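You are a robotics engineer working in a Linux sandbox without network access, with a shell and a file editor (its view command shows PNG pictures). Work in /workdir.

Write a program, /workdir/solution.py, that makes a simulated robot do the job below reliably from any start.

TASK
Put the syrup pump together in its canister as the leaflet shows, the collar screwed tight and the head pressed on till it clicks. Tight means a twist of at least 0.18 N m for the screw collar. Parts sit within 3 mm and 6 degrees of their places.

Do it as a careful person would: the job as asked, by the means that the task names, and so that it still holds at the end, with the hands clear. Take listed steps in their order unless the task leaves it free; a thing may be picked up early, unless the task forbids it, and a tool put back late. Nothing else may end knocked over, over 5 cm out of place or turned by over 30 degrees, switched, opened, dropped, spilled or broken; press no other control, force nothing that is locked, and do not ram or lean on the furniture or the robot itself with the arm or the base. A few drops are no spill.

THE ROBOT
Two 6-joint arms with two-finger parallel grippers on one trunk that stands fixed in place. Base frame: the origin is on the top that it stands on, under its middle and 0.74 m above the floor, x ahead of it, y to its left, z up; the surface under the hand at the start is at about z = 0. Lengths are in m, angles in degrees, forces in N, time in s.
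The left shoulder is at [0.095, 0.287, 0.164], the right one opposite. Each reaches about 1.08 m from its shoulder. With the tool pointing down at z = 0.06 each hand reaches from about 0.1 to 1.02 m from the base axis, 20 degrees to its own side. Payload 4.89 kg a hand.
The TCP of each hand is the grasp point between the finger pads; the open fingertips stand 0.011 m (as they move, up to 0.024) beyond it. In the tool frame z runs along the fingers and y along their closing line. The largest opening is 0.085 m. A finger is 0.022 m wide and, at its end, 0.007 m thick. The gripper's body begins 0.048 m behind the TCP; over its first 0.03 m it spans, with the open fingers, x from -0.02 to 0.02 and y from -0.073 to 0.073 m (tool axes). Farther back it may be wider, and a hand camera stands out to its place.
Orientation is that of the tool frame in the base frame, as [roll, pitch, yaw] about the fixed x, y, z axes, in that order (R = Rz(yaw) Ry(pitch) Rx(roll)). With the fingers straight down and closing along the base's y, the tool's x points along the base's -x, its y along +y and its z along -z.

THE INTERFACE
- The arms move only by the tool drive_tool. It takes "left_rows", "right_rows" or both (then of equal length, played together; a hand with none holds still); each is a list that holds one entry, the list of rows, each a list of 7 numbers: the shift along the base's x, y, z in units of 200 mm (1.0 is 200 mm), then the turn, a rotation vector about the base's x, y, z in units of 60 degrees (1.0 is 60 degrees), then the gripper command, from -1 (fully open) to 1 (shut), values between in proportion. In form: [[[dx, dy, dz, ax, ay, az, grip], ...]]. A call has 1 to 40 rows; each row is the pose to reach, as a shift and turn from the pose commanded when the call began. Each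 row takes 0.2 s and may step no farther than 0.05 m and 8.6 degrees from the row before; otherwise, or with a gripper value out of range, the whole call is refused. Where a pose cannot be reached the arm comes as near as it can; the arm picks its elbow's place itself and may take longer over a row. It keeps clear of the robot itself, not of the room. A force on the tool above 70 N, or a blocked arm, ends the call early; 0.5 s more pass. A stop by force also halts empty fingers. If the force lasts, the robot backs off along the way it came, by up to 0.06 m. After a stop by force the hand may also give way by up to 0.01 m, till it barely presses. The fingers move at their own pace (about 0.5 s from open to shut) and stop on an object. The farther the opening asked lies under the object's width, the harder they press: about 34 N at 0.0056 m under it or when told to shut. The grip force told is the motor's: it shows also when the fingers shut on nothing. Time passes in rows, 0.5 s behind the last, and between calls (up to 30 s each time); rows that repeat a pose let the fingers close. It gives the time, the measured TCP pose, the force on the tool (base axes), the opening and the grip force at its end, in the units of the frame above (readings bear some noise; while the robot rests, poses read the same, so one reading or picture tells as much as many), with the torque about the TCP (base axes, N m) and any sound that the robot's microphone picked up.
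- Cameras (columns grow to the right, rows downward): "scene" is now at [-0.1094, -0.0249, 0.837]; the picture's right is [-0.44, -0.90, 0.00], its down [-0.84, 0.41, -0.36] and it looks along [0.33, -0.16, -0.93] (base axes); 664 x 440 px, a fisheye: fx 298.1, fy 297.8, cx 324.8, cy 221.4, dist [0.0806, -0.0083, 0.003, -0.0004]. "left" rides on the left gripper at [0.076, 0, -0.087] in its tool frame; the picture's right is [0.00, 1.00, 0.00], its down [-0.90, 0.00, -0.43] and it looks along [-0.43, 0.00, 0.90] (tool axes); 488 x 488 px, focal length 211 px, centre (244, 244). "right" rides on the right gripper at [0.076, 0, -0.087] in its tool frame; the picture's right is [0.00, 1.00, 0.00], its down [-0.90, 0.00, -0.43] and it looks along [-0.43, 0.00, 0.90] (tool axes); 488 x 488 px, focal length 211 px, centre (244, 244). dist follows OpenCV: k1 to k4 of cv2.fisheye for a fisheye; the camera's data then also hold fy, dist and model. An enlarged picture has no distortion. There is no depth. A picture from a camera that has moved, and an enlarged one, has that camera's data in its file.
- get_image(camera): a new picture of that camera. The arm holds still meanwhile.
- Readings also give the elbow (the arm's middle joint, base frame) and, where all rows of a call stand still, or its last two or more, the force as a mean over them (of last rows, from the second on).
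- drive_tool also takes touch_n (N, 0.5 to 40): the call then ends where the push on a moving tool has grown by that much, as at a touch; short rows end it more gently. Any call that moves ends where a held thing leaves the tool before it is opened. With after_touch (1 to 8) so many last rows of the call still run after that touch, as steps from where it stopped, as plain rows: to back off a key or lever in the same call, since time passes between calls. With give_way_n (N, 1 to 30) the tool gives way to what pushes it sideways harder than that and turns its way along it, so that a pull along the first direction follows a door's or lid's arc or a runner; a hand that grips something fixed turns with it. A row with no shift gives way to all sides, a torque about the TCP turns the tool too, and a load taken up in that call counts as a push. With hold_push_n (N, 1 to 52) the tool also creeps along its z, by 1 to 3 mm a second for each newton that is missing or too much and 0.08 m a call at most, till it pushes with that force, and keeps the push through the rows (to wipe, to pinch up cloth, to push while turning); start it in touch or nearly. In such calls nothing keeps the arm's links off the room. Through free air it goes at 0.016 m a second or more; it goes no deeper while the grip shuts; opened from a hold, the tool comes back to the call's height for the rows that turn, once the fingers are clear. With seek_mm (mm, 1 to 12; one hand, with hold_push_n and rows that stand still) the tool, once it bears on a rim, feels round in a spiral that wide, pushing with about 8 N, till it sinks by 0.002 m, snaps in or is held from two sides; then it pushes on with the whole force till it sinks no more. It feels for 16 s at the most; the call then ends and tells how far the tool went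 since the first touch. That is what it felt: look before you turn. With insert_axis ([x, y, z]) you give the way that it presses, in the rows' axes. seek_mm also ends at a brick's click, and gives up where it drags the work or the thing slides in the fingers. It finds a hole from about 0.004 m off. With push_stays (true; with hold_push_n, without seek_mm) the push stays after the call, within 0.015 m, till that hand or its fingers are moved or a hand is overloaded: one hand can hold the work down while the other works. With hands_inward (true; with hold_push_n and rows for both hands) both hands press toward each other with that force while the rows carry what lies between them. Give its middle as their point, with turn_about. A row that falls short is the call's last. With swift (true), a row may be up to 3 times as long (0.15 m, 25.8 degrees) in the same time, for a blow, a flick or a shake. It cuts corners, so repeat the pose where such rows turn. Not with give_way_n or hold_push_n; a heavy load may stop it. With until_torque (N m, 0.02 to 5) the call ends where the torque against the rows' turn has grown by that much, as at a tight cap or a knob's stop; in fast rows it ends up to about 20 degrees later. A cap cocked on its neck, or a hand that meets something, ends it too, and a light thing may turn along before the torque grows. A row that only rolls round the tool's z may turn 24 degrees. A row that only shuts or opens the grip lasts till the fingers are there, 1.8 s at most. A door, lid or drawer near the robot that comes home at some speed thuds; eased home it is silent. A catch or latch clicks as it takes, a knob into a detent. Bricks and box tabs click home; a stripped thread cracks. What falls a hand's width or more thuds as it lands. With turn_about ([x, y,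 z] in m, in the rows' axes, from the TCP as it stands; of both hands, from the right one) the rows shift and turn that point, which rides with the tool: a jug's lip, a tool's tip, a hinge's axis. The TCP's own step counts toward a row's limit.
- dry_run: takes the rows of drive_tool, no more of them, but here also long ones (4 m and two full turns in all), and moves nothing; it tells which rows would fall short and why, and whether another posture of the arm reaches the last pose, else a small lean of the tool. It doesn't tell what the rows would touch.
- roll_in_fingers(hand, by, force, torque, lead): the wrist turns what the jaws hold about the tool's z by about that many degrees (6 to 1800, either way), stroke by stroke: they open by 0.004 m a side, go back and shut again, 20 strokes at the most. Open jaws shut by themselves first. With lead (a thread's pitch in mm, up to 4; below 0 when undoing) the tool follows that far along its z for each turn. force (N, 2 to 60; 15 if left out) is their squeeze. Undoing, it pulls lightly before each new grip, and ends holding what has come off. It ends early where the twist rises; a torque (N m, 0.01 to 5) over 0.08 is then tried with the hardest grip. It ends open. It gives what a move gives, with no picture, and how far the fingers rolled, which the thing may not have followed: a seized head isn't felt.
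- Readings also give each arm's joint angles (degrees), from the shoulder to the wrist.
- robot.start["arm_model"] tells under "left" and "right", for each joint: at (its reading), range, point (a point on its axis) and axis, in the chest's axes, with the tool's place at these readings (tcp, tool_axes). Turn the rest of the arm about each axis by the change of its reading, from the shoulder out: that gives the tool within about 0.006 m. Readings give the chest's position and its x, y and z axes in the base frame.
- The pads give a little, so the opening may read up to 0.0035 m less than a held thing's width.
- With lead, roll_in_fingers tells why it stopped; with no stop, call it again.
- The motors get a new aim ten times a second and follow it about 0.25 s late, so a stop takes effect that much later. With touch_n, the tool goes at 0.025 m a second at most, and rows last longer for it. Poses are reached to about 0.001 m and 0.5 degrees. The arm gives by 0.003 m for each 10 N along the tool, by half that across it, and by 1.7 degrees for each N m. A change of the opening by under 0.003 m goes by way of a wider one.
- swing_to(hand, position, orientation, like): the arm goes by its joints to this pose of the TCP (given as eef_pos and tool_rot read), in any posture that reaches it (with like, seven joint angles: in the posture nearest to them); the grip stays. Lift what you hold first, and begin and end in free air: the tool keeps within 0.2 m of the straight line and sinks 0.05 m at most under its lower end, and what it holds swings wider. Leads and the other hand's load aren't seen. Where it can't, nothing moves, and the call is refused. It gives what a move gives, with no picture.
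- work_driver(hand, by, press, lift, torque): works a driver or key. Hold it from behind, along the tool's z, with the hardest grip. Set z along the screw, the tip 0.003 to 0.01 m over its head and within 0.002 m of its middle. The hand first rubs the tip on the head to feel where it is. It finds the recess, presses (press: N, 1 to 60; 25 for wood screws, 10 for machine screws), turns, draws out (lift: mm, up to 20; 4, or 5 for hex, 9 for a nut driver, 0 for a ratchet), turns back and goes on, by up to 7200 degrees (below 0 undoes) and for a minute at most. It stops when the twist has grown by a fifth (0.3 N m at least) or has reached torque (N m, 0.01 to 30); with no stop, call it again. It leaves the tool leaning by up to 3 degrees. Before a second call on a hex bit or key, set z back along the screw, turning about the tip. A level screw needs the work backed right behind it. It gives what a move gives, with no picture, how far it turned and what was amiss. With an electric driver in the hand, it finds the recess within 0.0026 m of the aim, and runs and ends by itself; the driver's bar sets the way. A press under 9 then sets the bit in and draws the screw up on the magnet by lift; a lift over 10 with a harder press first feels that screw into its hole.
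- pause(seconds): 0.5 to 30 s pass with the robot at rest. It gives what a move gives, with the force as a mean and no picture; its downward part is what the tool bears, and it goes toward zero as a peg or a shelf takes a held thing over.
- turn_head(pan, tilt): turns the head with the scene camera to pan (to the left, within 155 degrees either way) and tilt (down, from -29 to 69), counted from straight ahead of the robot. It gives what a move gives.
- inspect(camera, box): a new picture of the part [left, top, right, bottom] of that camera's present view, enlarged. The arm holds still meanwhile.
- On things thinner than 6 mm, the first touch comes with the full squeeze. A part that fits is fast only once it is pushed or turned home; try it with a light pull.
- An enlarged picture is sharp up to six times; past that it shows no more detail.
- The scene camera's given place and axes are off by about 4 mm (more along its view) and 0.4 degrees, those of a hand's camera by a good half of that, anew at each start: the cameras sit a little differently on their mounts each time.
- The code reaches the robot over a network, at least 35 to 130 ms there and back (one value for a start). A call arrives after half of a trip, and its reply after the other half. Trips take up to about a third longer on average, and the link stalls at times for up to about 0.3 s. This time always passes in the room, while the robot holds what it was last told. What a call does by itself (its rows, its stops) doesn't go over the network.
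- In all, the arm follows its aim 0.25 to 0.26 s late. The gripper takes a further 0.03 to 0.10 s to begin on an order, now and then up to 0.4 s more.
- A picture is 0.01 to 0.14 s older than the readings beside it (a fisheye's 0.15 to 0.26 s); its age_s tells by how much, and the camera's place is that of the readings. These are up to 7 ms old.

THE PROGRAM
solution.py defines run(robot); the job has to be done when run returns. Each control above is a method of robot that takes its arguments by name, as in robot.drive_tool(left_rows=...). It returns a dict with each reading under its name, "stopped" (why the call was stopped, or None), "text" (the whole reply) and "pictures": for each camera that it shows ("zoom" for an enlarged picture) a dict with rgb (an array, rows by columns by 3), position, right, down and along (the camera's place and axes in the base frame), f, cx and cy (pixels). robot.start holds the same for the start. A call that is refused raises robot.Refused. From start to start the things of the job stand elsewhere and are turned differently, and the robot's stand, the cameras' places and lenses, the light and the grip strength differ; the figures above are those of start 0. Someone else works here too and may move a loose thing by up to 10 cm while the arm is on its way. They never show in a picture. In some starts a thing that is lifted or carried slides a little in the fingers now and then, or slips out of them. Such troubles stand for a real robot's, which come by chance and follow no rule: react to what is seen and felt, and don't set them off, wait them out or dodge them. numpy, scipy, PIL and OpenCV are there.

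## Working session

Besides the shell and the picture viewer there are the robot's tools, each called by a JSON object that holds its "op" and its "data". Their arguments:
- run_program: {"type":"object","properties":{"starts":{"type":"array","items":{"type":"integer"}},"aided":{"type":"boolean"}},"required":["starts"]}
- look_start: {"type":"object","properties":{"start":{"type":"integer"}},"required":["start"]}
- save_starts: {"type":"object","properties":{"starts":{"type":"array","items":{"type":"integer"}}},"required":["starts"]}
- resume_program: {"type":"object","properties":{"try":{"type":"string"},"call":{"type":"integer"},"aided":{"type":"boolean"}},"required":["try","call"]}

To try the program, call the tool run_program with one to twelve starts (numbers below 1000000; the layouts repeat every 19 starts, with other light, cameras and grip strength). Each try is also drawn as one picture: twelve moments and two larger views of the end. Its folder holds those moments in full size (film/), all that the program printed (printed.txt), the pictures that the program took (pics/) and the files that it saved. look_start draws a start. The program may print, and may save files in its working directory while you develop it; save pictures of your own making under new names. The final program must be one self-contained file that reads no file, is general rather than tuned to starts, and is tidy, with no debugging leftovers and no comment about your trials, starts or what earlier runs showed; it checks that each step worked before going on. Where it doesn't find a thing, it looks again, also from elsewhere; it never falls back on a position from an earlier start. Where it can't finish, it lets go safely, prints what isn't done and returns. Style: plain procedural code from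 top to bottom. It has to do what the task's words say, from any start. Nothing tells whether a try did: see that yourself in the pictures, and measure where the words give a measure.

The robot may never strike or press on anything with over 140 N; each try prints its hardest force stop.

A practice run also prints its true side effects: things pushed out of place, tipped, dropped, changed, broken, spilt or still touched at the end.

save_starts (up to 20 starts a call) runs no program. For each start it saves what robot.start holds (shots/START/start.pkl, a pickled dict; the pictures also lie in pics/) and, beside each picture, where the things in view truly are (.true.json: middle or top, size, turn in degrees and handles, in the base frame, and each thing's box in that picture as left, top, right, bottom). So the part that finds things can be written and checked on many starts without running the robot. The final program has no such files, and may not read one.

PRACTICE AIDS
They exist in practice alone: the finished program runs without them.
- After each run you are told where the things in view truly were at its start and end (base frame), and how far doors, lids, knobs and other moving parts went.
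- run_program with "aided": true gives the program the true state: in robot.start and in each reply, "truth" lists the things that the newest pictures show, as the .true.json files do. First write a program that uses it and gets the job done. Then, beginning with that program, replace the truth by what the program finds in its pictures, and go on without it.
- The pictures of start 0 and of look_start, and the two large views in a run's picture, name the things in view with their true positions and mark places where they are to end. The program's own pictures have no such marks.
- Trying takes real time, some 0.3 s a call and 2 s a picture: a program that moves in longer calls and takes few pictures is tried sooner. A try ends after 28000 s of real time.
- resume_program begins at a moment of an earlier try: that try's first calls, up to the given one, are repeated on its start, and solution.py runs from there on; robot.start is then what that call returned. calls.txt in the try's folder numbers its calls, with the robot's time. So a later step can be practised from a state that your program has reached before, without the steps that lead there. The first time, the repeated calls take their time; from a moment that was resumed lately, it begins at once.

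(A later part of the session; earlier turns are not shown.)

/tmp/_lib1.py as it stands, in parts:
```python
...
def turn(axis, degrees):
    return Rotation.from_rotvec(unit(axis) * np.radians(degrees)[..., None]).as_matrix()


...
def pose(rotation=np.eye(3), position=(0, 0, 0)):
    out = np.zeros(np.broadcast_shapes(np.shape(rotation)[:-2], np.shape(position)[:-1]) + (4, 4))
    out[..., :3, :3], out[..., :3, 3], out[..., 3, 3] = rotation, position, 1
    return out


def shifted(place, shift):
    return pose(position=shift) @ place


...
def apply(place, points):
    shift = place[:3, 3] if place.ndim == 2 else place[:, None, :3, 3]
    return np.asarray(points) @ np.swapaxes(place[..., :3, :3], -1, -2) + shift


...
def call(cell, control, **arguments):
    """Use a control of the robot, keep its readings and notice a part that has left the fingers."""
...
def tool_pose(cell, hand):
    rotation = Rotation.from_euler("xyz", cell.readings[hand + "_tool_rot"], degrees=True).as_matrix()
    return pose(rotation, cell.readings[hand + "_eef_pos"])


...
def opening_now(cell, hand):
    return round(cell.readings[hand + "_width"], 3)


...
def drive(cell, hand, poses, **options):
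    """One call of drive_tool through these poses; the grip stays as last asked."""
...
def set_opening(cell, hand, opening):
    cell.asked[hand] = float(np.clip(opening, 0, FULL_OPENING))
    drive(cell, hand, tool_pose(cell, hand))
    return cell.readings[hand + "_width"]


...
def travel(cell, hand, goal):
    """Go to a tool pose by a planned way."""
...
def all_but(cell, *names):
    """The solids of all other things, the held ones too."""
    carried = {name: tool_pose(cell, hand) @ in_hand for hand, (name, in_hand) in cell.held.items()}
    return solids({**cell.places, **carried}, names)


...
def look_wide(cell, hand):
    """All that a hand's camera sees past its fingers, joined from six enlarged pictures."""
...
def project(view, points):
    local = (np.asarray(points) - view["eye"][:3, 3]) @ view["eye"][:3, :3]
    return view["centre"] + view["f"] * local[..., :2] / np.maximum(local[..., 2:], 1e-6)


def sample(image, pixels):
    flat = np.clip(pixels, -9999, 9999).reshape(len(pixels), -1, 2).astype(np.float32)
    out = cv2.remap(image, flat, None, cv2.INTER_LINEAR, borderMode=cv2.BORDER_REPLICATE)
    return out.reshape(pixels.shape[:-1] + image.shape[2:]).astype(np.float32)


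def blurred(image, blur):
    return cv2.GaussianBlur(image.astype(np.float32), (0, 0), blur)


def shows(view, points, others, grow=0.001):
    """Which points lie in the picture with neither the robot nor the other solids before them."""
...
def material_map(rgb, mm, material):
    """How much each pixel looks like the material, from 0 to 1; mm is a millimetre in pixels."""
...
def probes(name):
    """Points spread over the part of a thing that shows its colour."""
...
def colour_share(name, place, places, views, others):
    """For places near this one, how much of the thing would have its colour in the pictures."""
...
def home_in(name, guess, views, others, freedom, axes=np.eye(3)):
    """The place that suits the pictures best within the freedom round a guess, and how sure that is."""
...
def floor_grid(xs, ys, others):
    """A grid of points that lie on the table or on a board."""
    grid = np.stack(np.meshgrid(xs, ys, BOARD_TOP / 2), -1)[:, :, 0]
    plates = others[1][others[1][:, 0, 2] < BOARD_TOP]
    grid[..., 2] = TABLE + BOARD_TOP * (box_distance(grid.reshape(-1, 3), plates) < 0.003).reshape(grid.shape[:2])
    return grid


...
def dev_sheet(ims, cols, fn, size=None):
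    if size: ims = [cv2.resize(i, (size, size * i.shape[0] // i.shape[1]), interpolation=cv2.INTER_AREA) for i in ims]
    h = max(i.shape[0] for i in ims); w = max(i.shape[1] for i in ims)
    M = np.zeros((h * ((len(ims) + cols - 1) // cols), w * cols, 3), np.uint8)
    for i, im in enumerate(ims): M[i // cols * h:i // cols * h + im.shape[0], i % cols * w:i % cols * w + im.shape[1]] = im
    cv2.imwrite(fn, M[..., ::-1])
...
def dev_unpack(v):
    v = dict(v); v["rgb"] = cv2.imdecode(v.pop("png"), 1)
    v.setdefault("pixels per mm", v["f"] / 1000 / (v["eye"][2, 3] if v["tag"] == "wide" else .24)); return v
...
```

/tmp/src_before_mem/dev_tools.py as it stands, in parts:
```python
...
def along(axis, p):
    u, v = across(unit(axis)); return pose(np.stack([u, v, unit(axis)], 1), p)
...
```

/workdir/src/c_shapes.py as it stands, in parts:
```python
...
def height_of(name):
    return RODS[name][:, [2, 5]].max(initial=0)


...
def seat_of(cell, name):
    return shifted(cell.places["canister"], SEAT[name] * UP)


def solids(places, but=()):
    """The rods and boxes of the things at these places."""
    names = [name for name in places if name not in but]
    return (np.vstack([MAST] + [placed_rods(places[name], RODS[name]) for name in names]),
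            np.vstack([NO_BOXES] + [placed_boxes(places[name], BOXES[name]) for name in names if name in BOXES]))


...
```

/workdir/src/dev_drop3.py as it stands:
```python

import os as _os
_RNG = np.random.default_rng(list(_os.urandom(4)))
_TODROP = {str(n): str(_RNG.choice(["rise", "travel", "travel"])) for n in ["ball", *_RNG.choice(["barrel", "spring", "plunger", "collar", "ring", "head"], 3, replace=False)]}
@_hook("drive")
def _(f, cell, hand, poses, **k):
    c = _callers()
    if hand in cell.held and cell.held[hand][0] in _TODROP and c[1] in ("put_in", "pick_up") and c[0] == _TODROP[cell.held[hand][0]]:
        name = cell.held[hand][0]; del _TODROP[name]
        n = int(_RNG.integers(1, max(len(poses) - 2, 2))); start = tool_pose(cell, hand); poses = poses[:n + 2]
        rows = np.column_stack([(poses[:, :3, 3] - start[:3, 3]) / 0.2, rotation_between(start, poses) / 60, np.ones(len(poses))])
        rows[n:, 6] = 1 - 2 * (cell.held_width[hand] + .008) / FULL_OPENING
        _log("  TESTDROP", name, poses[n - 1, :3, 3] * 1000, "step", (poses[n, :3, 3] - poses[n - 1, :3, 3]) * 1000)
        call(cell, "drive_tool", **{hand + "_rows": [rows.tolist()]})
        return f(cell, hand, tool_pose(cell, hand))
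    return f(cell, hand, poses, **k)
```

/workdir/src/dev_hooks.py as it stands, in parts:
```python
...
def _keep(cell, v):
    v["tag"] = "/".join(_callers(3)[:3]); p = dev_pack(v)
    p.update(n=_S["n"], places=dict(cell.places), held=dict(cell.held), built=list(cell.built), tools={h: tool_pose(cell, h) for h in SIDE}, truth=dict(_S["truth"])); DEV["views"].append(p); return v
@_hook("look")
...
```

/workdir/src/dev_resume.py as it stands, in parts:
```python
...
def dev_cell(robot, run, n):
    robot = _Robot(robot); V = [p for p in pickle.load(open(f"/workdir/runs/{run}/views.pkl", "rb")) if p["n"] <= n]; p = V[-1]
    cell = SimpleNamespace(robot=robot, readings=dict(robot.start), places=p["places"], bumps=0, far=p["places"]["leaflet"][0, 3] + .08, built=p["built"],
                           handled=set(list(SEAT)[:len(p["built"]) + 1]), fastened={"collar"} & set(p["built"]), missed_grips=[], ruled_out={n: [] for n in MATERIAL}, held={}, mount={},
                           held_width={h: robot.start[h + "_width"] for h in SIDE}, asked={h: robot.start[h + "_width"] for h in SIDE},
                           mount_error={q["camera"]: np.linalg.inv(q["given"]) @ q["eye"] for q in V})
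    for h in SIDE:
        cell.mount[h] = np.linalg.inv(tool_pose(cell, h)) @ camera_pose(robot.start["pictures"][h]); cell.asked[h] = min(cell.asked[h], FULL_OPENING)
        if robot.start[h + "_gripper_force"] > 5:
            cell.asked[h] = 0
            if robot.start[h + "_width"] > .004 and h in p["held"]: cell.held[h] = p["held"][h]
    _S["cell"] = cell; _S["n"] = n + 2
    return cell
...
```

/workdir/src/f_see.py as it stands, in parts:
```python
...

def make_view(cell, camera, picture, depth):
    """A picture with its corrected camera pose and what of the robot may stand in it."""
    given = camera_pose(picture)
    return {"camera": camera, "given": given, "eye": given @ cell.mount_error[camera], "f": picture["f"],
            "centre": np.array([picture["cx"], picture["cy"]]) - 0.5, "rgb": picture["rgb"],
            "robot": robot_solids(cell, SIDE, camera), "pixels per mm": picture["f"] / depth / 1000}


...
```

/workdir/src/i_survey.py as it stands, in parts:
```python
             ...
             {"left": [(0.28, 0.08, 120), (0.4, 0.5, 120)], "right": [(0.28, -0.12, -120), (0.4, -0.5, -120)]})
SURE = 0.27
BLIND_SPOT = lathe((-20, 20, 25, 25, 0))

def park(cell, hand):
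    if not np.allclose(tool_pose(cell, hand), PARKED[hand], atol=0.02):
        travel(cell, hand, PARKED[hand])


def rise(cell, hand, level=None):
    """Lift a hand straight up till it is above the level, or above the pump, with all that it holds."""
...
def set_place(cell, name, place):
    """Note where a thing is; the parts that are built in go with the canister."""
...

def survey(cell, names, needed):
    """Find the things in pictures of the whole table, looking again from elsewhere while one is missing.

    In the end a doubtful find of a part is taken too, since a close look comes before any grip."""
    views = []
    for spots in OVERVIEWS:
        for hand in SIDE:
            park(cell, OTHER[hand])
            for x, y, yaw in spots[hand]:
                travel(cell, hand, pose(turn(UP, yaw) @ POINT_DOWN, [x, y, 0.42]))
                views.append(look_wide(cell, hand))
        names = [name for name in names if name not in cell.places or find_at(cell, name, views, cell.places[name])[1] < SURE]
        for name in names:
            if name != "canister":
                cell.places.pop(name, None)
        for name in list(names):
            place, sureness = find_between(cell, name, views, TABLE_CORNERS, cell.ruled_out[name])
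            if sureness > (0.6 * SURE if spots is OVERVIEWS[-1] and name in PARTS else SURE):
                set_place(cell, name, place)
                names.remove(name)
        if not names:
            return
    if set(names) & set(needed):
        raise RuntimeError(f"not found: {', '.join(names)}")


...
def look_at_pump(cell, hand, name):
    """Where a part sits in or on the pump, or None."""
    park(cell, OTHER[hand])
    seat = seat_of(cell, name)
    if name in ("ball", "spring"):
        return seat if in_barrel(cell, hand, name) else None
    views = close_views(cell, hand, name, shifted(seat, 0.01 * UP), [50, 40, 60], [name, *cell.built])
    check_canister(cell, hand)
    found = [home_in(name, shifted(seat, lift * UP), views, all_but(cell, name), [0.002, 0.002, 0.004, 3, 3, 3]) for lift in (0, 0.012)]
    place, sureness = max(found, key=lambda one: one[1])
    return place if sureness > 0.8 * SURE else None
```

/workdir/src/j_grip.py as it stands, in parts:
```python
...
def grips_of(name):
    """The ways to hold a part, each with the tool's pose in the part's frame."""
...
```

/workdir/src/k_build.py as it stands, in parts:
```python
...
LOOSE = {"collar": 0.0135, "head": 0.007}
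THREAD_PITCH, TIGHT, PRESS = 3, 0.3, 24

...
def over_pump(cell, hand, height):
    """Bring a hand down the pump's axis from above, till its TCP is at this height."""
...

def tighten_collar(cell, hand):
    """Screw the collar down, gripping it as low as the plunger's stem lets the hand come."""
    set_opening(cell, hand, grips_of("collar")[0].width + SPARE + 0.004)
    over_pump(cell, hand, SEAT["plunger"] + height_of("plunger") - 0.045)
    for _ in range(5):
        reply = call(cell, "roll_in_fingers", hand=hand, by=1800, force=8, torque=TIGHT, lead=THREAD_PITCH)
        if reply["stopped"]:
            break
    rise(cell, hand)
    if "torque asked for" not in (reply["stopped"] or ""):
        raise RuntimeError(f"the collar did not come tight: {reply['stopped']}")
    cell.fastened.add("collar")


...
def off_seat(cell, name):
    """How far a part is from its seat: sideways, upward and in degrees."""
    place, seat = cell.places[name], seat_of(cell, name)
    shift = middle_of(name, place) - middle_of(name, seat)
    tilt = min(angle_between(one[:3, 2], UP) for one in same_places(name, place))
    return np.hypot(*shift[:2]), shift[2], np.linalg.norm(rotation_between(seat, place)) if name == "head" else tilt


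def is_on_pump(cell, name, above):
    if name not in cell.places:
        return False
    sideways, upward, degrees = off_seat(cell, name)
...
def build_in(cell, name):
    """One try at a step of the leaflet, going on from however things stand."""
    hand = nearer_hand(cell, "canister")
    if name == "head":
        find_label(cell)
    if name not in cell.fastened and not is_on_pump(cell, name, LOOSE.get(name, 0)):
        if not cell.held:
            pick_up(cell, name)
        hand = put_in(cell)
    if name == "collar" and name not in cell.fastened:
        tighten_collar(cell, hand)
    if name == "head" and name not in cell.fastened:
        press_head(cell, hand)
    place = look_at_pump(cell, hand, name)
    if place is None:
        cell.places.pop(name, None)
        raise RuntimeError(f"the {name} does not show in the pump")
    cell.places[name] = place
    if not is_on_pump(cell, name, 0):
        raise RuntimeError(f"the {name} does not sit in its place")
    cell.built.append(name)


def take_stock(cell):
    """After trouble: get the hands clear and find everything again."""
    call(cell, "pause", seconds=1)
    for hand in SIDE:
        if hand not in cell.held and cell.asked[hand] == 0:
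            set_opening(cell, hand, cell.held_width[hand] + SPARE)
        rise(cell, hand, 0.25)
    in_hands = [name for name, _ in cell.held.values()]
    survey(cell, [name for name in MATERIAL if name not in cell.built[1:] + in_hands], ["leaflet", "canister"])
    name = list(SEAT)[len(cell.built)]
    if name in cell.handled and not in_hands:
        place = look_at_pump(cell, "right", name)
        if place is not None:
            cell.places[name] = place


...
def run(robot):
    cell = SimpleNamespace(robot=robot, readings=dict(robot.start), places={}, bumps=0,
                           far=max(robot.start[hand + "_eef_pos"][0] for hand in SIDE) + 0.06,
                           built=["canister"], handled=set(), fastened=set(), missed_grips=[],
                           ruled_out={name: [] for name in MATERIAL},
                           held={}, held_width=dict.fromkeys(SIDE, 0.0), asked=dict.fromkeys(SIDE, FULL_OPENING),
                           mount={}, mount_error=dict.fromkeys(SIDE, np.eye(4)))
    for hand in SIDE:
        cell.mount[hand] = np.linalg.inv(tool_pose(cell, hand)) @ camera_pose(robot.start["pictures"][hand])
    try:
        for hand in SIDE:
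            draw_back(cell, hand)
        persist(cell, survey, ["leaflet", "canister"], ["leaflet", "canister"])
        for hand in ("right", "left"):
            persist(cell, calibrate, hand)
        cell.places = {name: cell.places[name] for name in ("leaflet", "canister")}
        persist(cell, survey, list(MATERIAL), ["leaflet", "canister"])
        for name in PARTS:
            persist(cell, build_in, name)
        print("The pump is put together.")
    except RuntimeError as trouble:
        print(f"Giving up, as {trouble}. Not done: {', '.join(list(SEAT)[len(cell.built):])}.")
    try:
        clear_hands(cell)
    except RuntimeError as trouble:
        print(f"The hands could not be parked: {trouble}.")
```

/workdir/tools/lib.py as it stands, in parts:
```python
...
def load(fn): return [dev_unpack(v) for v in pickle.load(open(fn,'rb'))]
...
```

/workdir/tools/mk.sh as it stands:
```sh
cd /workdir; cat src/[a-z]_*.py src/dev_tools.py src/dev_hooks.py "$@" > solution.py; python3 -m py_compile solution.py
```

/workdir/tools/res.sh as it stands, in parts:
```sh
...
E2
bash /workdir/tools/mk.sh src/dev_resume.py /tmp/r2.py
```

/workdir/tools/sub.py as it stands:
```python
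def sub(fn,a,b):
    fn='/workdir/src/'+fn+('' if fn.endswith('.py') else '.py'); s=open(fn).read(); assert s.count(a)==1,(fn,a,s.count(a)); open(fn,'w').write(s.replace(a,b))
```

```bash
cd /workdir && cat > /tmp/e.py <<'E'
exec(open('tools/sub.py').read())
sub('k_build','''def tighten_collar(cell, hand):
    """Screw the collar down, gripping it as low as the plunger's stem lets the hand come."""
    set_opening(cell, hand, grips_of("collar")[0].width + SPARE + 0.004)
    over_pump(cell, hand, SEAT["plunger"] + height_of("plunger") - 0.045)
    for _ in range(5):
        reply = call(cell, "roll_in_fingers", hand=hand, by=1800, force=8, torque=TIGHT, lead=THREAD_PITCH)
        if reply["stopped"]:
            break
    rise(cell, hand)
    if "torque asked for" not in (reply["stopped"] or ""):
        raise RuntimeError(f"the collar did not come tight: {reply['stopped']}")
    cell.fastened.add("collar")
''','''def last_turn(cell, hand):
    """Turn the collar on by a few degrees with the hardest grip; gives the twist that it takes."""
    width, twists = set_opening(cell, hand, 0), []
    while len(twists) < 2 or len(twists) < 7 and np.mean(twists[-3:]) < 2.2 * TIGHT:
        twists.append(drive(cell, hand, [tool_pose(cell, hand) @ pose(turn(UP, 1))] * 3)[hand + "_ft_torque"][2])
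    set_opening(cell, hand, width + SPARE + 0.004)
    return np.mean(twists[-3:])


def tighten_collar(cell, hand):
    """Screw the collar down, gripping it as low as the plunger's stem lets the hand come.

    The squeeze is so light that the fingers slip before the canister would turn along."""
    set_opening(cell, hand, grips_of("collar")[0].width + SPARE + 0.004)
    over_pump(cell, hand, SEAT["plunger"] + height_of("plunger") - 0.045)
    for _ in range(5):
        if call(cell, "roll_in_fingers", hand=hand, by=1800, force=6, torque=1.6 * TIGHT, lead=THREAD_PITCH)["stopped"]:
            break
    twist = last_turn(cell, hand)
    rise(cell, hand)
    if twist < 1.3 * TIGHT:
        raise RuntimeError("the collar did not come tight")
    print(f"The collar is tightened to {twist:.2f} N m.")
    cell.fastened.add("collar")
''')
sub('k_build','THREAD_PITCH, TIGHT, PRESS = 3, 0.3, 24','THREAD_PITCH, TIGHT, PRESS = 3, 0.18, 24')
sub('k_build','set_opening(cell, hand, cell.held_width[hand] + SPARE)','set_opening(cell, hand, max(cell.held_width[hand], opening_now(cell, hand)) + SPARE)')
sub('k_build','''        print("The pump is put together.")
''','''        sideways, upward, degrees = off_seat(cell, "head")
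        print(f"The pump is put together; its head sits {1000 * np.hypot(sideways, upward):.1f} mm and {degrees:.1f} degrees off.")
''')
E
python /tmp/e.py; grep -h "home_in barrel" runs/0{19,2,30}*/log.txt | awk '{print $5}' | sort -n | tr '\n' ' '
```

```text
0.10 0.10 0.12 0.12 0.14 0.15 0.15 0.16 0.16 0.16 0.23 0.24 0.24 0.24 0.24 0.24 0.24 0.24 0.25 0.25 0.25 0.25 0.25 0.25 0.26 0.26 0.26 0.26 0.26 0.26 0.27 0.27 0.27 0.27 0.27 0.27 0.27 0.27 0.27 0.28 0.28 0.28 0.28 0.28 0.28 0.28 0.29 0.29 0.29 0.29 0.29 0.30 0.30 0.30 0.30 0.30 0.30 0.30 0.30 0.31 0.31 0.31 0.31 0.31 0.31 0.31 0.32 0.32 0.32 0.33 0.33 0.33 0.33 0.33 0.36 0.36 0.36 0.36 0.37 0.38 0.42 0.43 
```

```bash
cd /workdir && cat > /tmp/e.py <<'E'
exec(open('tools/sub.py').read())
sub('i_survey','return place if sureness > 0.8 * SURE else None','return place if sureness > 0.7 * SURE else None')
sub('k_build','''    if not is_on_pump(cell, name, 0):
        raise''','''    if not is_on_pump(cell, name, 0):
        if is_on_pump(cell, name, LOOSE.get(name, 0)):
            cell.fastened.discard(name)
        raise''')
E
python /tmp/e.py; grep -h "TROUBLE" runs/0{19,2,30}*/log.txt | grep -v slipped | cut -c12-150 | sort | uniq -c | sort -rn; grep "TROUBLE the canister" runs/0*/log.txt | cut -c1-150;  bash tools/mk.sh src/dev_drop3.py
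```

```text
     14   TROUBLE there is no room to grip the ball ['pick_up', 'plan_pick']
     11   TROUBLE the ball was not found ['pick_up']
      8   TROUBLE the ball is not where it was ['pick_up', 'take_hold']
      8   TROUBLE the ball is not where it was ['pick_up', 'locate']
      6   TROUBLE the head does not sit in its place ['build_in']
      5   TROUBLE there is no room to grip the head ['pick_up', 'plan_pick']
      5   TROUBLE the plunger was not found ['pick_up']
      3   TROUBLE the collar is not where it was ['pick_up', 'take_hold']
      3   TROUBLE the ball had to be pushed free ['pick_up']
      2   TROUBLE the spring is not where it was ['pick_up', 'take_hold']
      1   TROUBLE the ring is not where it was ['pick_up', 'take_hold']
      1   TROUBLE the plunger does not show in the pump ['build_in']
      1   TROUBLE the left arm was stopped on its way: stopped in row 4 (left hand): the force on the tool passed its limit at 98 N (the readings a
      1   TROUBLE the left arm was stopped on its way: stopped in row 4 (left hand): the force on the tool passed its limit at 84 N (the readings a
      1   TROUBLE the left arm was stopped on its way: stopped in row 4 (left hand): the force on the tool passed its limit at 101 N (the readings 
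      1   TROUBLE the left arm was stopped on its way: stopped in row 3 (left hand): the force on the tool passed its limit at 82 N (the readings a
      1   TROUBLE the left arm was stopped on its way: stopped in row 3 (left hand): the arm was blocked; the commanded pose is now the measured on
      1   TROUBLE the left arm was stopped on its way: stopped in row 3 (left hand): the arm was blocked (hand on something outside); the commanded
      1   TROUBLE the head is not where it was ['pick_up', 'take_hold']
      1   TROUBLE the fingers missed the ball ['pick_up', 'take_hold']
      1   TROUBLE the barrel is not where it was ['pick_up', 'take_hold']
      1   TROUBLE TEST put down plunger ['build_in']
      1   TROUBLE TEST put down head ['build_in']
      1   TROUBLE TEST put down barrel ['build_in']
```

{"op": "run_program", "data": {"starts": [46,47,48,49,50,51], "aided": true}}

```text
start 46: the program ran to its end; ended at 1423 s after 740 calls; force stops 0; side effects: none; picture: runs/037_start46/film.png
truly, at the start (base frame, m): syrup canister middle [0.344, 0.003, 0.072], turned -106.0 degrees; pump barrel middle [0.322, 0.213, 0.022], turned 94.0 degrees; steel spring middle [0.194, 0.227, 0.029], turned -86.0 degrees; pump plunger middle [0.244, 0.328, 0.046], turned -33.0 degrees; portion ring middle [0.217, -0.231, 0.015], turned 118.0 degrees; screw collar middle [0.199, -0.372, 0.025], turned 49.0 degrees; pump head middle [0.399, -0.355, 0.023], turned 161.0 degrees; leaflet middle [0.562, 0.036, 0.133], turned -88.0 degrees; parts board middle [0.28, -0.317, 0.017], turned -72.0 degrees; parts board middle [0.304, 0.307, 0.042], turned -86.0 degrees
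truly, at the end (base frame, m): syrup canister middle [0.342, 0.003, 0.072], turned -125.0 degrees; pump barrel middle [0.342, 0.003, 0.093], turned -141.0 degrees; pump plunger middle [0.342, 0.003, 0.172], turned 149.0 degrees; portion ring middle [0.342, 0.003, 0.169], turned 19.0 degrees; screw collar middle [0.342, 0.003, 0.146], turned 17.0 degrees; pump head middle [0.318, 0.019, 0.212], turned -124.0 degrees
Trouble: the ball slipped out of the fingers.
Trouble: the spring slipped out of the fingers.
Trouble: the collar slipped out of the fingers.
Trouble: the collar did not come tight.
Trouble: the collar did not come tight.
The collar is tightened to 0.53 N m.
Trouble: the ring slipped out of the fingers.
The pump is put together; its head sits 0.8 mm and 0.9 degrees off.

start 47: the program ran to its end; ended at 878 s after 599 calls; force stops 0; side effects: none; picture: runs/037_start47/film.png
truly, at the start (base frame, m): syrup canister middle [0.378, -0.051, 0.072], turned 135.0 degrees; pump barrel middle [0.249, 0.262, 0.023], turned 5.0 degrees; valve ball middle [0.318, 0.147, 0.027], turned -88.0 degrees; steel spring middle [0.237, 0.032, 0.021], turned -63.0 degrees; pump plunger middle [0.333, 0.188, 0.046], turned -164.0 degrees; portion ring middle [0.432, -0.414, 0.015], turned -126.0 degrees; screw collar middle [0.339, -0.219, 0.017], turned 124.0 degrees; pump head middle [0.388, -0.534, 0.018], turned -6.0 degrees; leaflet middle [0.631, -0.131, 0.133], turned -89.0 degrees; parts board middle [0.356, 0.208, 0.042], turned -88.0 degrees; parts board middle [0.341, -0.411, 0.017], turned -75.0 degrees
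truly, at the end (base frame, m): syrup canister middle [0.378, -0.051, 0.072], turned 135.0 degrees; pump barrel middle [0.378, -0.051, 0.093], turned -67.0 degrees; valve ball middle [0.318, 0.147, 0.027], turned -88.0 degrees; steel spring middle [0.237, 0.032, 0.021], turned -63.0 degrees; pump plunger middle [0.362, 0.147, 0.017], turned -143.0 degrees; portion ring middle [0.432, -0.414, 0.015], turned -126.0 degrees; screw collar middle [0.339, -0.219, 0.017], turned 124.0 degrees; pump head middle [0.388, -0.534, 0.018], turned -6.0 degrees; parts board middle [0.341, -0.411, 0.017], turned -75.0 degrees
Trouble: the barrel slipped out of the fingers.
Trouble: the barrel is not where it was.
Trouble: the barrel was not found.
Trouble: the barrel does not show in the pump.
Trouble: the barrel was not found.
Trouble: the barrel is not where it was.
Trouble: the barrel was not found.
Trouble: the barrel is not where it was.
Giving up, as the step failed again and again. Not done: barrel, ball, spring, plunger, collar, ring, head.

start 48: the program ran to its end; ended at 1267 s after 685 calls; force stops 0; side effects: none; picture: runs/037_start48/film.png
truly, at the start (base frame, m): syrup canister middle [0.279, -0.047, 0.072], turned 102.0 degrees; pump barrel middle [0.358, -0.179, 0.015], turned 31.0 degrees; steel spring middle [0.147, 0.128, 0.029], turned 136.0 degrees; pump plunger middle [0.345, 0.334, 0.046], turned 85.0 degrees; portion ring middle [0.394, -0.041, 0.007], turned 89.0 degrees; pump head middle [0.202, -0.188, 0.015], turned 88.0 degrees; leaflet middle [0.556, -0.151, 0.133], turned -93.0 degrees; parts board middle [0.305, -0.378, 0.017], turned -91.0 degrees
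truly, at the end (base frame, m): syrup canister middle [0.279, -0.047, 0.072], turned 102.0 degrees; pump plunger middle [0.279, -0.047, 0.172], turned 49.0 degrees; portion ring middle [0.279, -0.047, 0.169], turned 86.0 degrees; screw collar middle [0.279, -0.047, 0.146], turned -78.0 degrees; pump head middle [0.308, -0.041, 0.212], turned 102.0 degrees
Trouble: the barrel slipped out of the fingers.
Trouble: the ball slipped out of the fingers.
Trouble: the plunger slipped out of the fingers.
The collar is tightened to 0.56 N m.
Trouble: the ring slipped out of the fingers.
The pump is put together; its head sits 0.4 mm and 1.2 degrees off.

start 49: the program ran to its end; ended at 1366 s after 747 calls; force stops 0; side effects: none; picture: runs/037_start49/film.png
truly, at the start (base frame, m): syrup canister middle [0.313, -0.03, 0.072], turned 46.0 degrees; pump barrel middle [0.364, 0.18, 0.023], turned -170.0 degrees; valve ball middle [0.309, 0.135, 0.027], turned -91.0 degrees; steel spring middle [0.409, 0.3, 0.029], turned 89.0 degrees; pump plunger middle [0.174, 0.219, 0.009], turned -91.0 degrees; portion ring middle [0.263, -0.213, 0.015], turned -98.0 degrees; screw collar middle [0.376, -0.227, 0.025], turned -115.0 degrees; pump head middle [0.286, -0.346, 0.023], turned 174.0 degrees; leaflet middle [0.609, -0.012, 0.133], turned -92.0 degrees; parts board middle [0.352, -0.295, 0.017], turned -88.0 degrees
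truly, at the end (base frame, m): syrup canister middle [0.313, -0.031, 0.072], turned 46.0 degrees; pump barrel middle [0.313, -0.031, 0.093], turned -148.0 degrees; steel spring middle [0.312, -0.031, 0.113], turned 19.0 degrees; pump plunger middle [0.313, -0.03, 0.172], turned 102.0 degrees; portion ring middle [0.313, -0.031, 0.169], turned -33.0 degrees; screw collar middle [0.313, -0.031, 0.146], turned -64.0 degrees; pump head middle [0.334, -0.05, 0.211], turned 48.0 degrees
Trouble: the ball slipped out of the fingers.
Trouble: the collar slipped out of the fingers.
The collar is tightened to 0.43 N m.
Trouble: the ring slipped out of the fingers.
Trouble: the ring is not where it was.
Trouble: the head slipped out of the fingers.
The pump is put together; its head sits 0.3 mm and 3.2 degrees off.

start 50: the program ran to its end; ended at 915 s after 693 calls; force stops 0; side effects: pump ball on the floor; picture: runs/037_start50/film.png
truly, at the start (base frame, m): syrup canister middle [0.296, -0.026, 0.072], turned 111.0 degrees; pump barrel middle [0.217, 0.155, 0.023], turned 62.0 degrees; steel spring middle [0.428, 0.245, 0.029], turned -47.0 degrees; pump plunger middle [0.422, 0.305, 0.046], turned 170.0 degrees; portion ring middle [0.376, -0.251, 0.015], turned -3.0 degrees; screw collar middle [0.2, -0.277, 0.021], turned -63.0 degrees; pump head middle [0.266, -0.203, 0.017], turned -163.0 degrees; leaflet middle [0.607, -0.059, 0.133], turned -87.0 degrees; parts board middle [0.348, -0.34, 0.017], turned -82.0 degrees
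truly, at the end (base frame, m): syrup canister middle [0.296, -0.026, 0.072], turned 111.0 degrees; pump barrel middle [0.296, -0.025, 0.093], turned -45.0 degrees; steel spring middle [0.428, 0.246, 0.029], turned -47.0 degrees; pump plunger middle [0.422, 0.305, 0.046], turned 170.0 degrees; portion ring middle [0.376, -0.251, 0.015], turned -3.0 degrees; screw collar middle [0.2, -0.277, 0.021], turned -63.0 degrees; pump head middle [0.266, -0.203, 0.017], turned -163.0 degrees
Trouble: the barrel slipped out of the fingers.
Trouble: the ball slipped out of the fingers.
Trouble: the left hand finds no place to look at the ball from.
Trouble: the ball was not found.
Trouble: the left hand finds no place to look at the ball from.
Trouble: the ball was not found.
Trouble: the left hand finds no place to look at the ball from.
Trouble: the ball was not found.
Trouble: the left hand finds no place to look at the ball from.
Giving up, as the step failed again and again. Not done: ball, spring, plunger, collar, ring, head.

start 51: the program ran to its end; ended at 1463 s after 787 calls; force stops 0; side effects: none; picture: runs/037_start51/film.png
truly, at the start (base frame, m): syrup canister middle [0.347, -0.041, 0.072], turned 15.0 degrees; pump barrel middle [0.452, 0.269, 0.022], turned 178.0 degrees; valve ball middle [0.326, 0.225, 0.027], turned -90.0 degrees; steel spring middle [0.41, 0.372, 0.029], turned -155.0 degrees; pump plunger middle [0.279, 0.125, 0.038], turned -166.0 degrees; portion ring middle [0.379, -0.367, 0.015], turned -117.0 degrees; screw collar middle [0.297, -0.196, 0.025], turned 104.0 degrees; pump head middle [0.231, -0.341, 0.023], turned -64.0 degrees; leaflet middle [0.607, -0.018, 0.133], turned -92.0 degrees; parts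 board middle [0.366, 0.285, 0.042], turned -90.0 degrees; parts board middle [0.338, -0.278, 0.017], turned -87.0 degrees
truly, at the end (base frame, m): syrup canister middle [0.347, -0.042, 0.072], turned 9.0 degrees; pump barrel middle [0.347, -0.041, 0.093], turned -38.0 degrees; valve ball middle [0.347, -0.041, 0.085], turned -83.0 degrees; steel spring middle [0.347, -0.042, 0.113], turned -30.0 degrees; pump plunger middle [0.347, -0.042, 0.172], turned 164.0 degrees; portion ring middle [0.347, -0.042, 0.169], turned -2.0 degrees; screw collar middle [0.347, -0.042, 0.146], turned 130.0 degrees; pump head middle [0.351, -0.07, 0.212], turned 9.0 degrees
Trouble: the barrel slipped out of the fingers.
Trouble: the ball slipped out of the fingers.
Trouble: the plunger slipped out of the fingers.
Trouble: the collar slipped out of the fingers.
Trouble: the collar is not where it was.
Trouble: the collar slipped out of the fingers.
The collar is tightened to 0.43 N m.
Trouble: the ring slipped out of the fingers.
The pump is put together; its head sits 0.7 mm and 0.6 degrees off.
```

```bash
cd /workdir; grep -E "barrel|TESTDROP" runs/037_start47/log.txt | grep -v "build_in\|pick_up b\|look_at_pump" | cut -c1-140 | head -32; grep -h "TESTDROP ball" runs/037*/log.txt; grep -E "rolled|shut|canister" runs/037_start46/log.txt | sed -n '/fingers rolled/,$p' | grep -E "rolled|shut|over_pump" | head -12 | cut -c1-160
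```

```text
  85   107     find_between ['survey'] barrel 0.40 at [252.4 261.6  22.8] tilt 85.2 err [ 3.4 -0.4 -0.2] ttilt 85
  90   146     find_at ['locate'] barrel 0.62 at [249.2 262.   22.3] tilt 85.5 err [ 0.2 -0.  -0.7] ttilt 85
  90   146     find_between ['locate'] barrel 0.62 at [249.2 262.   22.3] tilt 85.5 err [ 0.2 -0.  -0.7] ttilt 85
  94   152     find_at ['take_hold'] barrel 0.66 at [249.1 261.8  22.7] tilt 85.1 err [ 0.1 -0.2 -0.3] ttilt 85
 106   168   TESTDROP barrel [368.2 204.4 221.5] step [ 16.1 -19.    7.9]
 108   171   TROUBLE the barrel slipped out of the fingers ['put_in', 'travel', 'drive', 'call']
 140   192     find_between ['survey'] barrel 0.42 at [362.5 210.1  22.9] tilt 85.6 err [ 1.5 -0.9 -0.1] ttilt 85
 145   211     home_in barrel 0.09 at [380.1 -58.1  85.9] tilt 4.0 err [  19.1 -269.1   62.9] ttilt 85
 145   211     home_in barrel 0.13 at [378.  -51.2  90.7] tilt 3.8 err [  17.  -262.2   67.7] ttilt 85
 149   219     find_at ['locate'] barrel 0.20 at [361.9 211.2  22.9] tilt 85.5 err [ 0.9  0.2 -0.1] ttilt 85
 149   219     find_between ['locate'] barrel 0.20 at [361.9 211.2  22.9] tilt 85.5 err [ 0.9  0.2 -0.1] ttilt 85
 149   219   TROUBLE the barrel is not where it was ['pick_up', 'locate']
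 182   249     find_between ['survey'] barrel 0.26 at [228.2 557.4  11.3] tilt 78.9 err [-132.8  346.4  -11.7] ttilt 85
 214   293     find_between ['survey'] barrel 0.14 at [244.6 610.7  15.9] tilt 113.7 err [-116.4  399.7   -7.1] ttilt 85
 220   318     home_in barrel 0.09 at [372.8 -53.5  82.2] tilt 10.0 err [  11.8 -264.5   59.2] ttilt 85
 220   318     home_in barrel 0.10 at [375.8 -48.7  87.8] tilt 3.2 err [  14.8 -259.7   64.8] ttilt 85
 220   318   TROUBLE the barrel was not found ['pick_up']
 252   346     find_between ['survey'] barrel 0.39 at [363.  209.4  24.3] tilt 85.3 err [ 2.  -1.6  1.3] ttilt 85
 257   364     home_in barrel 0.09 at [376.6 -51.3  81.2] tilt 6.6 err [  15.6 -262.3   58.2] ttilt 85
 257   364     home_in barrel 0.10 at [377.7 -50.7  91.3] tilt 4.8 err [  16.7 -261.7   68.3] ttilt 85
 261   372     find_at ['locate'] barrel 0.24 at [361.9 211.3  21.9] tilt 85.3 err [ 0.9  0.3 -1.1] ttilt 85
 261   372     find_between ['locate'] barrel 0.24 at [361.9 211.3  21.9] tilt 85.3 err [ 0.9  0.3 -1.1] ttilt 85
 266   384     find_at ['take_hold'] barrel 0.20 at [362.2 211.6  22.3] tilt 85.3 err [ 1.2  0.6 -0.7] ttilt 85
 287   416     load ['lower_in'] barrel 2 at [377.7 -51.7 234.1] tilt 0.2 err [ 0.7  0.3 -0.9] ttilt 0
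 307   465     home_in barrel 0.15 at [378.2 -52.1  92.1] tilt 0.4 err [ 0.2 -1.1 -0.9] ttilt 0
 307   465     home_in barrel 0.15 at [377.9 -51.6  92.1] tilt 0.5 err [-0.1 -0.6 -0.9] ttilt 0
 340   495     find_between ['survey'] barrel 0.13 at [ 548.6 -263.7   60.4] tilt 165.2 err [ 170.6 -212.7  -32.6] ttilt 0
 372   538     find_between ['survey'] barrel 0.15 at [256.2 658.9  11.4] tilt 82.9 err [-121.8  709.9  -81.6] ttilt 0
 378   562     home_in barrel 0.16 at [379.6 -51.9  92.2] tilt 1.0 err [ 1.6 -0.9 -0.8] ttilt 0
 378   562     home_in barrel 0.16 at [379.4 -51.4  92.2] tilt 0.8 err [ 1.4 -0.4 -0.8] ttilt 0
 378   562   TROUBLE the barrel was not found ['pick_up']
 410   590     find_between ['survey'] barrel 0.15 at [252.  552.8  22.4] tilt 86.8 err [-126.   603.8  -70.6] ttilt 0
 144   256   TESTDROP ball [314.7 169.6 237.2] step [  6.4 -15.6   0.8]
 212   337   TESTDROP ball [258.5  62.6 233.3] step [  3.9 -12.8  -0.3]
 154   269   TESTDROP ball [312.2 125.3 217.5] step [  4.4 -22.8   2.8]
 224   378   TESTDROP ball [280.3 165.6 156.9] step [ 0.  0. 20.]
 195   335   TESTDROP ball [325.9 224.3  83.9] step [ 0.  0. 14.]
 441   850   ! ['tighten_collar'] ['fingers rolled: 714.0', 'strokes: 7']
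 441   850     rolled [0.3439, 0.0025, 0.162] [-0.02, 0.03, 0.0]
 442   872   ! ['tighten_collar'] ['fingers rolled: 145.0', 'strokes: 3', 'stopped: the twist at the wrist rose to the torque asked for']
 442   872     rolled [0.3439, 0.0033, 0.1621] [-0.01, 0.06, 0.01]
 443   873     shut 0.0522 43.7 [-0.4, 0.2, 1.5]
 493   939     fit ['check_canister', 'over_pump'] canister 0.87 at [342.2   3.3  70.4] tilt 0.0 err [-0.8  0.3 -1.6] ttilt 0 dyaw -157.0 moved [-1.3  0.9 -0.1]
 501   963   ! ['tighten_collar'] ['fingers rolled: 1.0', 'strokes: 2', 'stopped: the twist at the wrist rose to the torque asked for']
 501   963     rolled [0.3429, 0.0028, 0.1658] [-0.01, 0.0, 0.04]
 502   965     shut 0.0524 42.5 [-0.8, -1.1, -0.2]
 552  1025     fit ['check_canister', 'over_pump'] canister 0.86 at [341.5   2.9  70.5] tilt 0.0 err [-0.5  0.9 -1.5] ttilt 0 dyaw -146.0 moved [-1.4  0.8  0. ]
 559  1048   ! ['tighten_collar'] ['fingers rolled: 0.0', 'strokes: 2', 'stopped: the twist at the wrist rose to the torque asked for']
 559  1048     rolled [0.3417, 0.0028, 0.1655] [0.01, 0.01, 0.0]
```

```bash
cd /workdir && cat > /tmp/t4.py <<'E'
exec(open('/workdir/tools/lib.py').read())
P=pickle.load(open('runs/037_start47/views.pkl','rb')); ims=[];ms=[]
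for p in P:
    if p['tag'].startswith('close_views') and (140<p['n']<=149 or 300<p['n']<=307):
        v=dev_unpack(p); ims.append(v['rgb']); ms.append(np.dstack([(255*material_map(v['rgb'],v['pixels per mm'],'white')).astype(np.uint8)]*3))
dev_sheet(ims+ms,6,'/tmp/show.png',280)
E
python /tmp/t4.py
```

```text
(no output)
```

View /tmp/show.png

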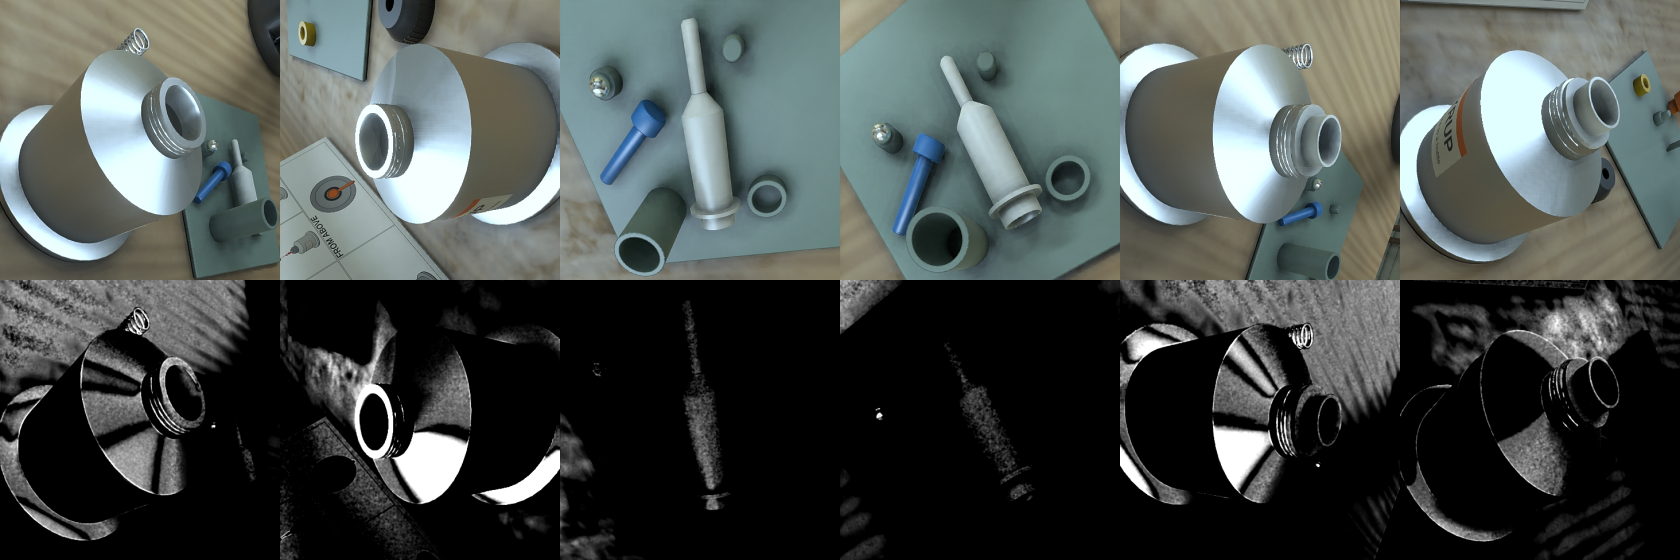

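```bash
cd /workdir && cat > /tmp/t5.py <<'E'
exec(open('/workdir/tools/lib.py').read())
seen=set(); rows=[]
for fn in sorted(glob.glob('runs/0[123]*/views.pkl'))[::-1]:
    st=int(fn.split('start')[1].split('/')[0])
    if st in seen or fn<'runs/015': continue
    P=pickle.load(open(fn,'rb')); W=[k for k,p in enumerate(P) if p.get('tag','').startswith('survey')]
    if len(W)<8 or W[7]+1>=len(P) or P[0]['n']>20: continue
    seen.add(st); places=P[W[7]+1]['places']
    for cam in SIDE:
        V=[dev_unpack(P[k]) for k in W[4:8] if P[k]['camera']==cam]; out=[]
        for name in ('leaflet','tube board','barrel','collar'):
            c=[sample(v['rgb'],project(v,pts[s])) for v in V for n in ([name] if name!='tube board' else [name,'pin board']) if n in places for pts in [apply(places[n],probes(n))] for s in [shows(v,pts,solids(places,[n]))] if s.any()]
            if not c: out+= [np.nan]*3; continue
            c=np.vstack(c); L=np.log(c+12); out+=[np.median(c[:,1]),100*np.median(L[:,0]-L[:,1]),100*np.median(L[:,1]-L[:,2])]
        rows.append([st,SIDE[cam],*out])
rows=np.array(rows); np.save('/tmp/casts.npy',rows); np.set_printoptions(precision=0)
print(len(rows)); print(np.nanpercentile(rows[:,2:],[0,10,50,90,100],axis=0))
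d=rows[:,5:].reshape(-1,3,3)[:,:,1:]-rows[:,None,3:5]; print(np.nanpercentile(d.reshape(-1,6),[0,10,50,90,100],axis=0)); print(rows[rows[:,0]==47])
E
python /tmp/t5.py
```

```text
76
[[126.  -9.  -4.  92. -21.  -5. 122.  -4.  -0.  16. -11.  -8.]
 [143.  -1.   2. 111. -12.   2. 132.  -2.   1.  37.  -5.  -4.]
 [174.   3.   7. 130.  -9.   6. 164.   2.   6.  48.  -1.   0.]
 [198.   6.  11. 150.  -6.  10. 195.   5.  10.  72.   4.   6.]
 [208.   9.  13. 165.  -2.  12. 220.   9.  11.  82.   8.   9.]]
[[-13.  -4.  -3.  -3. -10. -10.]
 [-12.  -2.  -2.  -2.  -5.  -8.]
 [-12.  -1.  -2.  -2.  -4.  -6.]
 [-11.   0.  -1.  -0.  -1.  -4.]
 [-11.   1.  -0.   1.   3.   3.]]
[[ 47.   1. 181.   3.  10. 133.  -8.   9.  nan  nan  nan  42.   6.   9.]
 [ 47.  -1. 206.  -9.  -0. 158. -21.  -2.  nan  nan  nan  78. -11.  -6.]]
```

```bash
cd /workdir && cat > /tmp/t6.py <<'E'
exec(open('/workdir/tools/lib.py').read())
C=np.load('/tmp/casts.npy'); seen=set(); rows=[]; ims=[]
ch=lambda c:(lambda L:[100*np.median(L[:,0]-L[:,1]),100*np.median(L[:,1]-L[:,2])])(np.log(c+12.))
for fn in sorted(glob.glob('runs/0[123]*/views.pkl'))[::-1]:
    st=int(fn.split('start')[1].split('/')[0])
    if st in seen or fn<'runs/015': continue
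    P=pickle.load(open(fn,'rb')); W=[k for k,p in enumerate(P) if p.get('tag','').startswith('survey')]
    if len(W)<8 or W[7]+1>=len(P) or P[0]['n']>20: continue
    seen.add(st)
    for cam in SIDE:
        ref=C[(C[:,0]==st)&(C[:,1]==SIDE[cam])][0,3:5]
        V=[dev_unpack(P[k]) for k in W[:4] if P[k]['camera']==cam]
        im=cv2.imread(fn.replace('views.pkl',f'pics/000_{cam}.png'))[...,::-1]
        if len(ims)<8: ims.append(im)
        g=np.stack(np.meshgrid(np.arange(.1,.7,.005),np.arange(-.5,.5,.005),0),-1).reshape(-1,3)
        c=np.vstack([sample(blurred(v['rgb'],2),project(v,g[shows(v,g,solids({}))])) for v in V]); c=c[c.max(1)<250]; b=c.min(1)
        rows.append([st,*(ch(c)-ref),*(ch(c[c[:,2]>np.percentile(c[:,2],95)])-ref),*(ch(c[c[:,2]>np.percentile(c[:,2],90)])-ref)])
rows=np.array(rows); np.set_printoptions(precision=0); print(np.percentile(rows[:,1:],[0,5,25,50,75,95,100],axis=0))
dev_sheet(ims,8,'/tmp/show.png',200)
E
python /tmp/t6.py
```

```text
[[ 3.  1. -4. -7. -2. -1.]
 [ 5.  3. -3. -4. -1. -1.]
 [ 7.  4. -1. -1. -0. -1.]
 [ 8.  6. -0. -1. -0. -0.]
 [ 9.  8. -0. -1. -0. -0.]
 [10. 11.  0. -0.  0. -0.]
 [11. 12.  0. -0.  0. -0.]]
```

```bash
cd /workdir && cat > /tmp/e.py <<'E'
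exec(open('tools/sub.py').read())
sub('f_see','''def make_view(cell, camera, picture, depth):
    """A picture with its corrected camera pose and what of the robot may stand in it."""
''','''def balanced(rgb, gains):
    return np.where(rgb > 252, rgb, np.clip(rgb * gains + 0.5, 0, 255)).astype(np.uint8)


def make_view(cell, camera, picture, depth):
    """A picture with its colours and camera pose corrected, and what of the robot may stand in it."""
''')
sub('f_see','''"rgb": picture["rgb"],''','''"rgb": balanced(picture["rgb"], cell.gains.get(camera, 1)),''')
sub('i_survey','''def survey(cell''','''def white_balance(views):
    """Gains that give the colour of paper to the brightest tenth of the table, which is mostly the leaflet."""
    grid = floor_grid(np.arange(0.1, 0.7, 0.005), np.arange(-0.5, 0.5, 0.005), solids({})).reshape(-1, 3)
    colours = np.vstack([sample(blurred(view["rgb"], 2), project(view, grid[shows(view, grid, solids({}))])) for view in views])
    colours = colours[colours.max(1) < 250]
    white = np.median(colours[colours[:, 2] >= np.percentile(colours[:, 2], 90)], axis=0)
    return PAPER * white[1] / white


def overview(cell, hand, spots):
    """Wide pictures from these spots; a camera's first ones also set its white balance."""
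    park(cell, OTHER[hand])
    views = []
    for x, y, yaw in spots:
        travel(cell, hand, pose(turn(UP, yaw) @ POINT_DOWN, [x, y, 0.42]))
        views.append(look_wide(cell, hand))
    if hand in cell.gains:
        return views
    cell.gains[hand] = white_balance(views)
    return [{**view, "rgb": balanced(view["rgb"], cell.gains[hand])} for view in views]


def survey(cell''')
sub('i_survey','''            park(cell, OTHER[hand])
            for x, y, yaw in spots[hand]:
                travel(cell, hand, pose(turn(UP, yaw) @ POINT_DOWN, [x, y, 0.42]))
                views.append(look_wide(cell, hand))
''','''            views += overview(cell, hand, spots[hand])
''')
sub('i_survey','SURE = 0.27\n','PAPER = np.array([1.03, 1.0, 0.93])\nSURE = 0.27\n')
sub('k_build','mount={}, ','gains={}, mount={}, ')
sub('dev_resume','held={}, mount={},','held={}, mount={}, gains=p.get("gains", {}),')
sub('dev_hooks','p.update(n=_S["n"], ','p.update(n=_S["n"], gains=dict(cell.gains), ')
E
python /tmp/e.py; sed -i 's/far=.7, /far=.7, gains={}, /' tools/replay.py
cat >> tools/lib.py <<'E'
def run_gains(P):
    W=[p for p in P if p.get('tag','').startswith(('survey','overview'))][:4]
    return {c:white_balance([dev_unpack(p) for p in W if p['camera']==c]) for c in SIDE}
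def unpack_wb(p,G):
    v=dev_unpack(p)
    if p['camera'] not in p.get('gains',{}): v['rgb']=balanced(v['rgb'],G[p['camera']])
    return v
E
cat > tools/inpump.py <<'E'
exec(open('/workdir/tools/lib.py').read())
for fn in sys.argv[1:]:
    P=pickle.load(open(fn,'rb'))
    if P[0]['n']>20 or len(P)<20: continue
    G=run_gains(P); K=[k for k,p in enumerate(P) if p['tag'].startswith('close_views/look_at_pump')]
    for k in K:
        if k-1 in K: continue
        g=[P[j] for j in (k,k+1) if j in K]; p=P[min(k+3,len(P)-1)]; built=g[0]['built']; name=list(SEAT)[len(built)]; T=g[-1]['truth']
        cell=SimpleNamespace(places=dict(g[-1]['places']),held={},built=built); set_place(cell,'canister',p['places']['canister']); V=[unpack_wb(q,G) for q in g]; seat=seat_of(cell,name); o=all_but(cell,name)
        there=np.linalg.norm(np.subtract(T[name]['centre'],T['canister']['centre'])[:2])<.035 and T[name]['centre'][2]>.08
        q,s=max([home_in(name,shifted(seat,l*UP),V,o,[.002,.002,.004,3,3,3]) for l in (0,.012)],key=lambda x:x[1]); c=colour_share(name,q,q[None],V,o)[0]
        a=fit(name,seat,V,o,[.002,.001,.001],[.001]*3+[.5]*3)[1]
        print(fn.split('/')[-2],name,int(there),f"{s:.2f} {s/(.2+c):.2f} {c:.2f} {a:.2f}",flush=True)
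E
(ls runs/0{19,2[0-6],30,37}_*/views.pkl | OMP_NUM_THREADS=1 OPENBLAS_NUM_THREADS=1 timeout 570 xargs -P 2 -n 4 python tools/inpump.py > /tmp/inpump.txt 2>/tmp/err); tail -2 /tmp/err; python - <<'E'
import collections,numpy as np
D=collections.defaultdict(list)
for l in open('/tmp/inpump.txt'):
    x=l.split(); D[x[1],x[2]].append(list(map(float,x[3:])))
for k in sorted(D): a=np.array(D[k]); print(k,len(a),'min',a.min(0),'med',np.median(a,0).round(2),'max',a.max(0))
E
```

```text
       ~^^^
IndexError: list index out of range
('barrel', '0') 11 min [0.13 0.27 0.28 0.25] med [0.15 0.28 0.31 0.27] max [0.17 0.3  0.39 0.29]
('barrel', '1') 46 min [0.22 0.52 0.18 0.53] med [0.28 0.62 0.27 0.62] max [0.44 0.73 0.44 0.73]
('collar', '0') 10 min [0.06 0.2  0.08 0.12] med [0.08 0.24 0.14 0.15] max [0.12 0.28 0.28 0.21]
('collar', '1') 34 min [0.42 0.46 0.61 0.41] med [0.53 0.59 0.7  0.59] max [0.61 0.65 0.84 0.65]
('head', '0') 8 min [0.02 0.11 0.   0.09] med [0.04 0.17 0.02 0.12] max [0.04 0.19 0.02 0.13]
('head', '1') 41 min [0.52 0.56 0.68 0.35] med [0.67 0.65 0.84 0.58] max [0.77 0.73 0.91 0.7 ]
('plunger', '0') 10 min [0.04 0.18 0.   0.1 ] med [0.04 0.22 0.   0.12] max [0.05 0.26 0.   0.2 ]
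('plunger', '1') 38 min [0.1  0.21 0.21 0.2 ] med [0.65 0.62 0.84 0.61] max [0.79 0.75 0.86 0.74]
('ring', '0') 10 min [0.04 0.2  0.   0.11] med [0.05 0.23 0.   0.12] max [0.06 0.28 0.09 0.15]
('ring', '1') 32 min [0.56 0.69 0.61 0.66] med [0.72 0.8  0.68 0.8 ] max [0.87 0.9  0.87 0.9 ]
```

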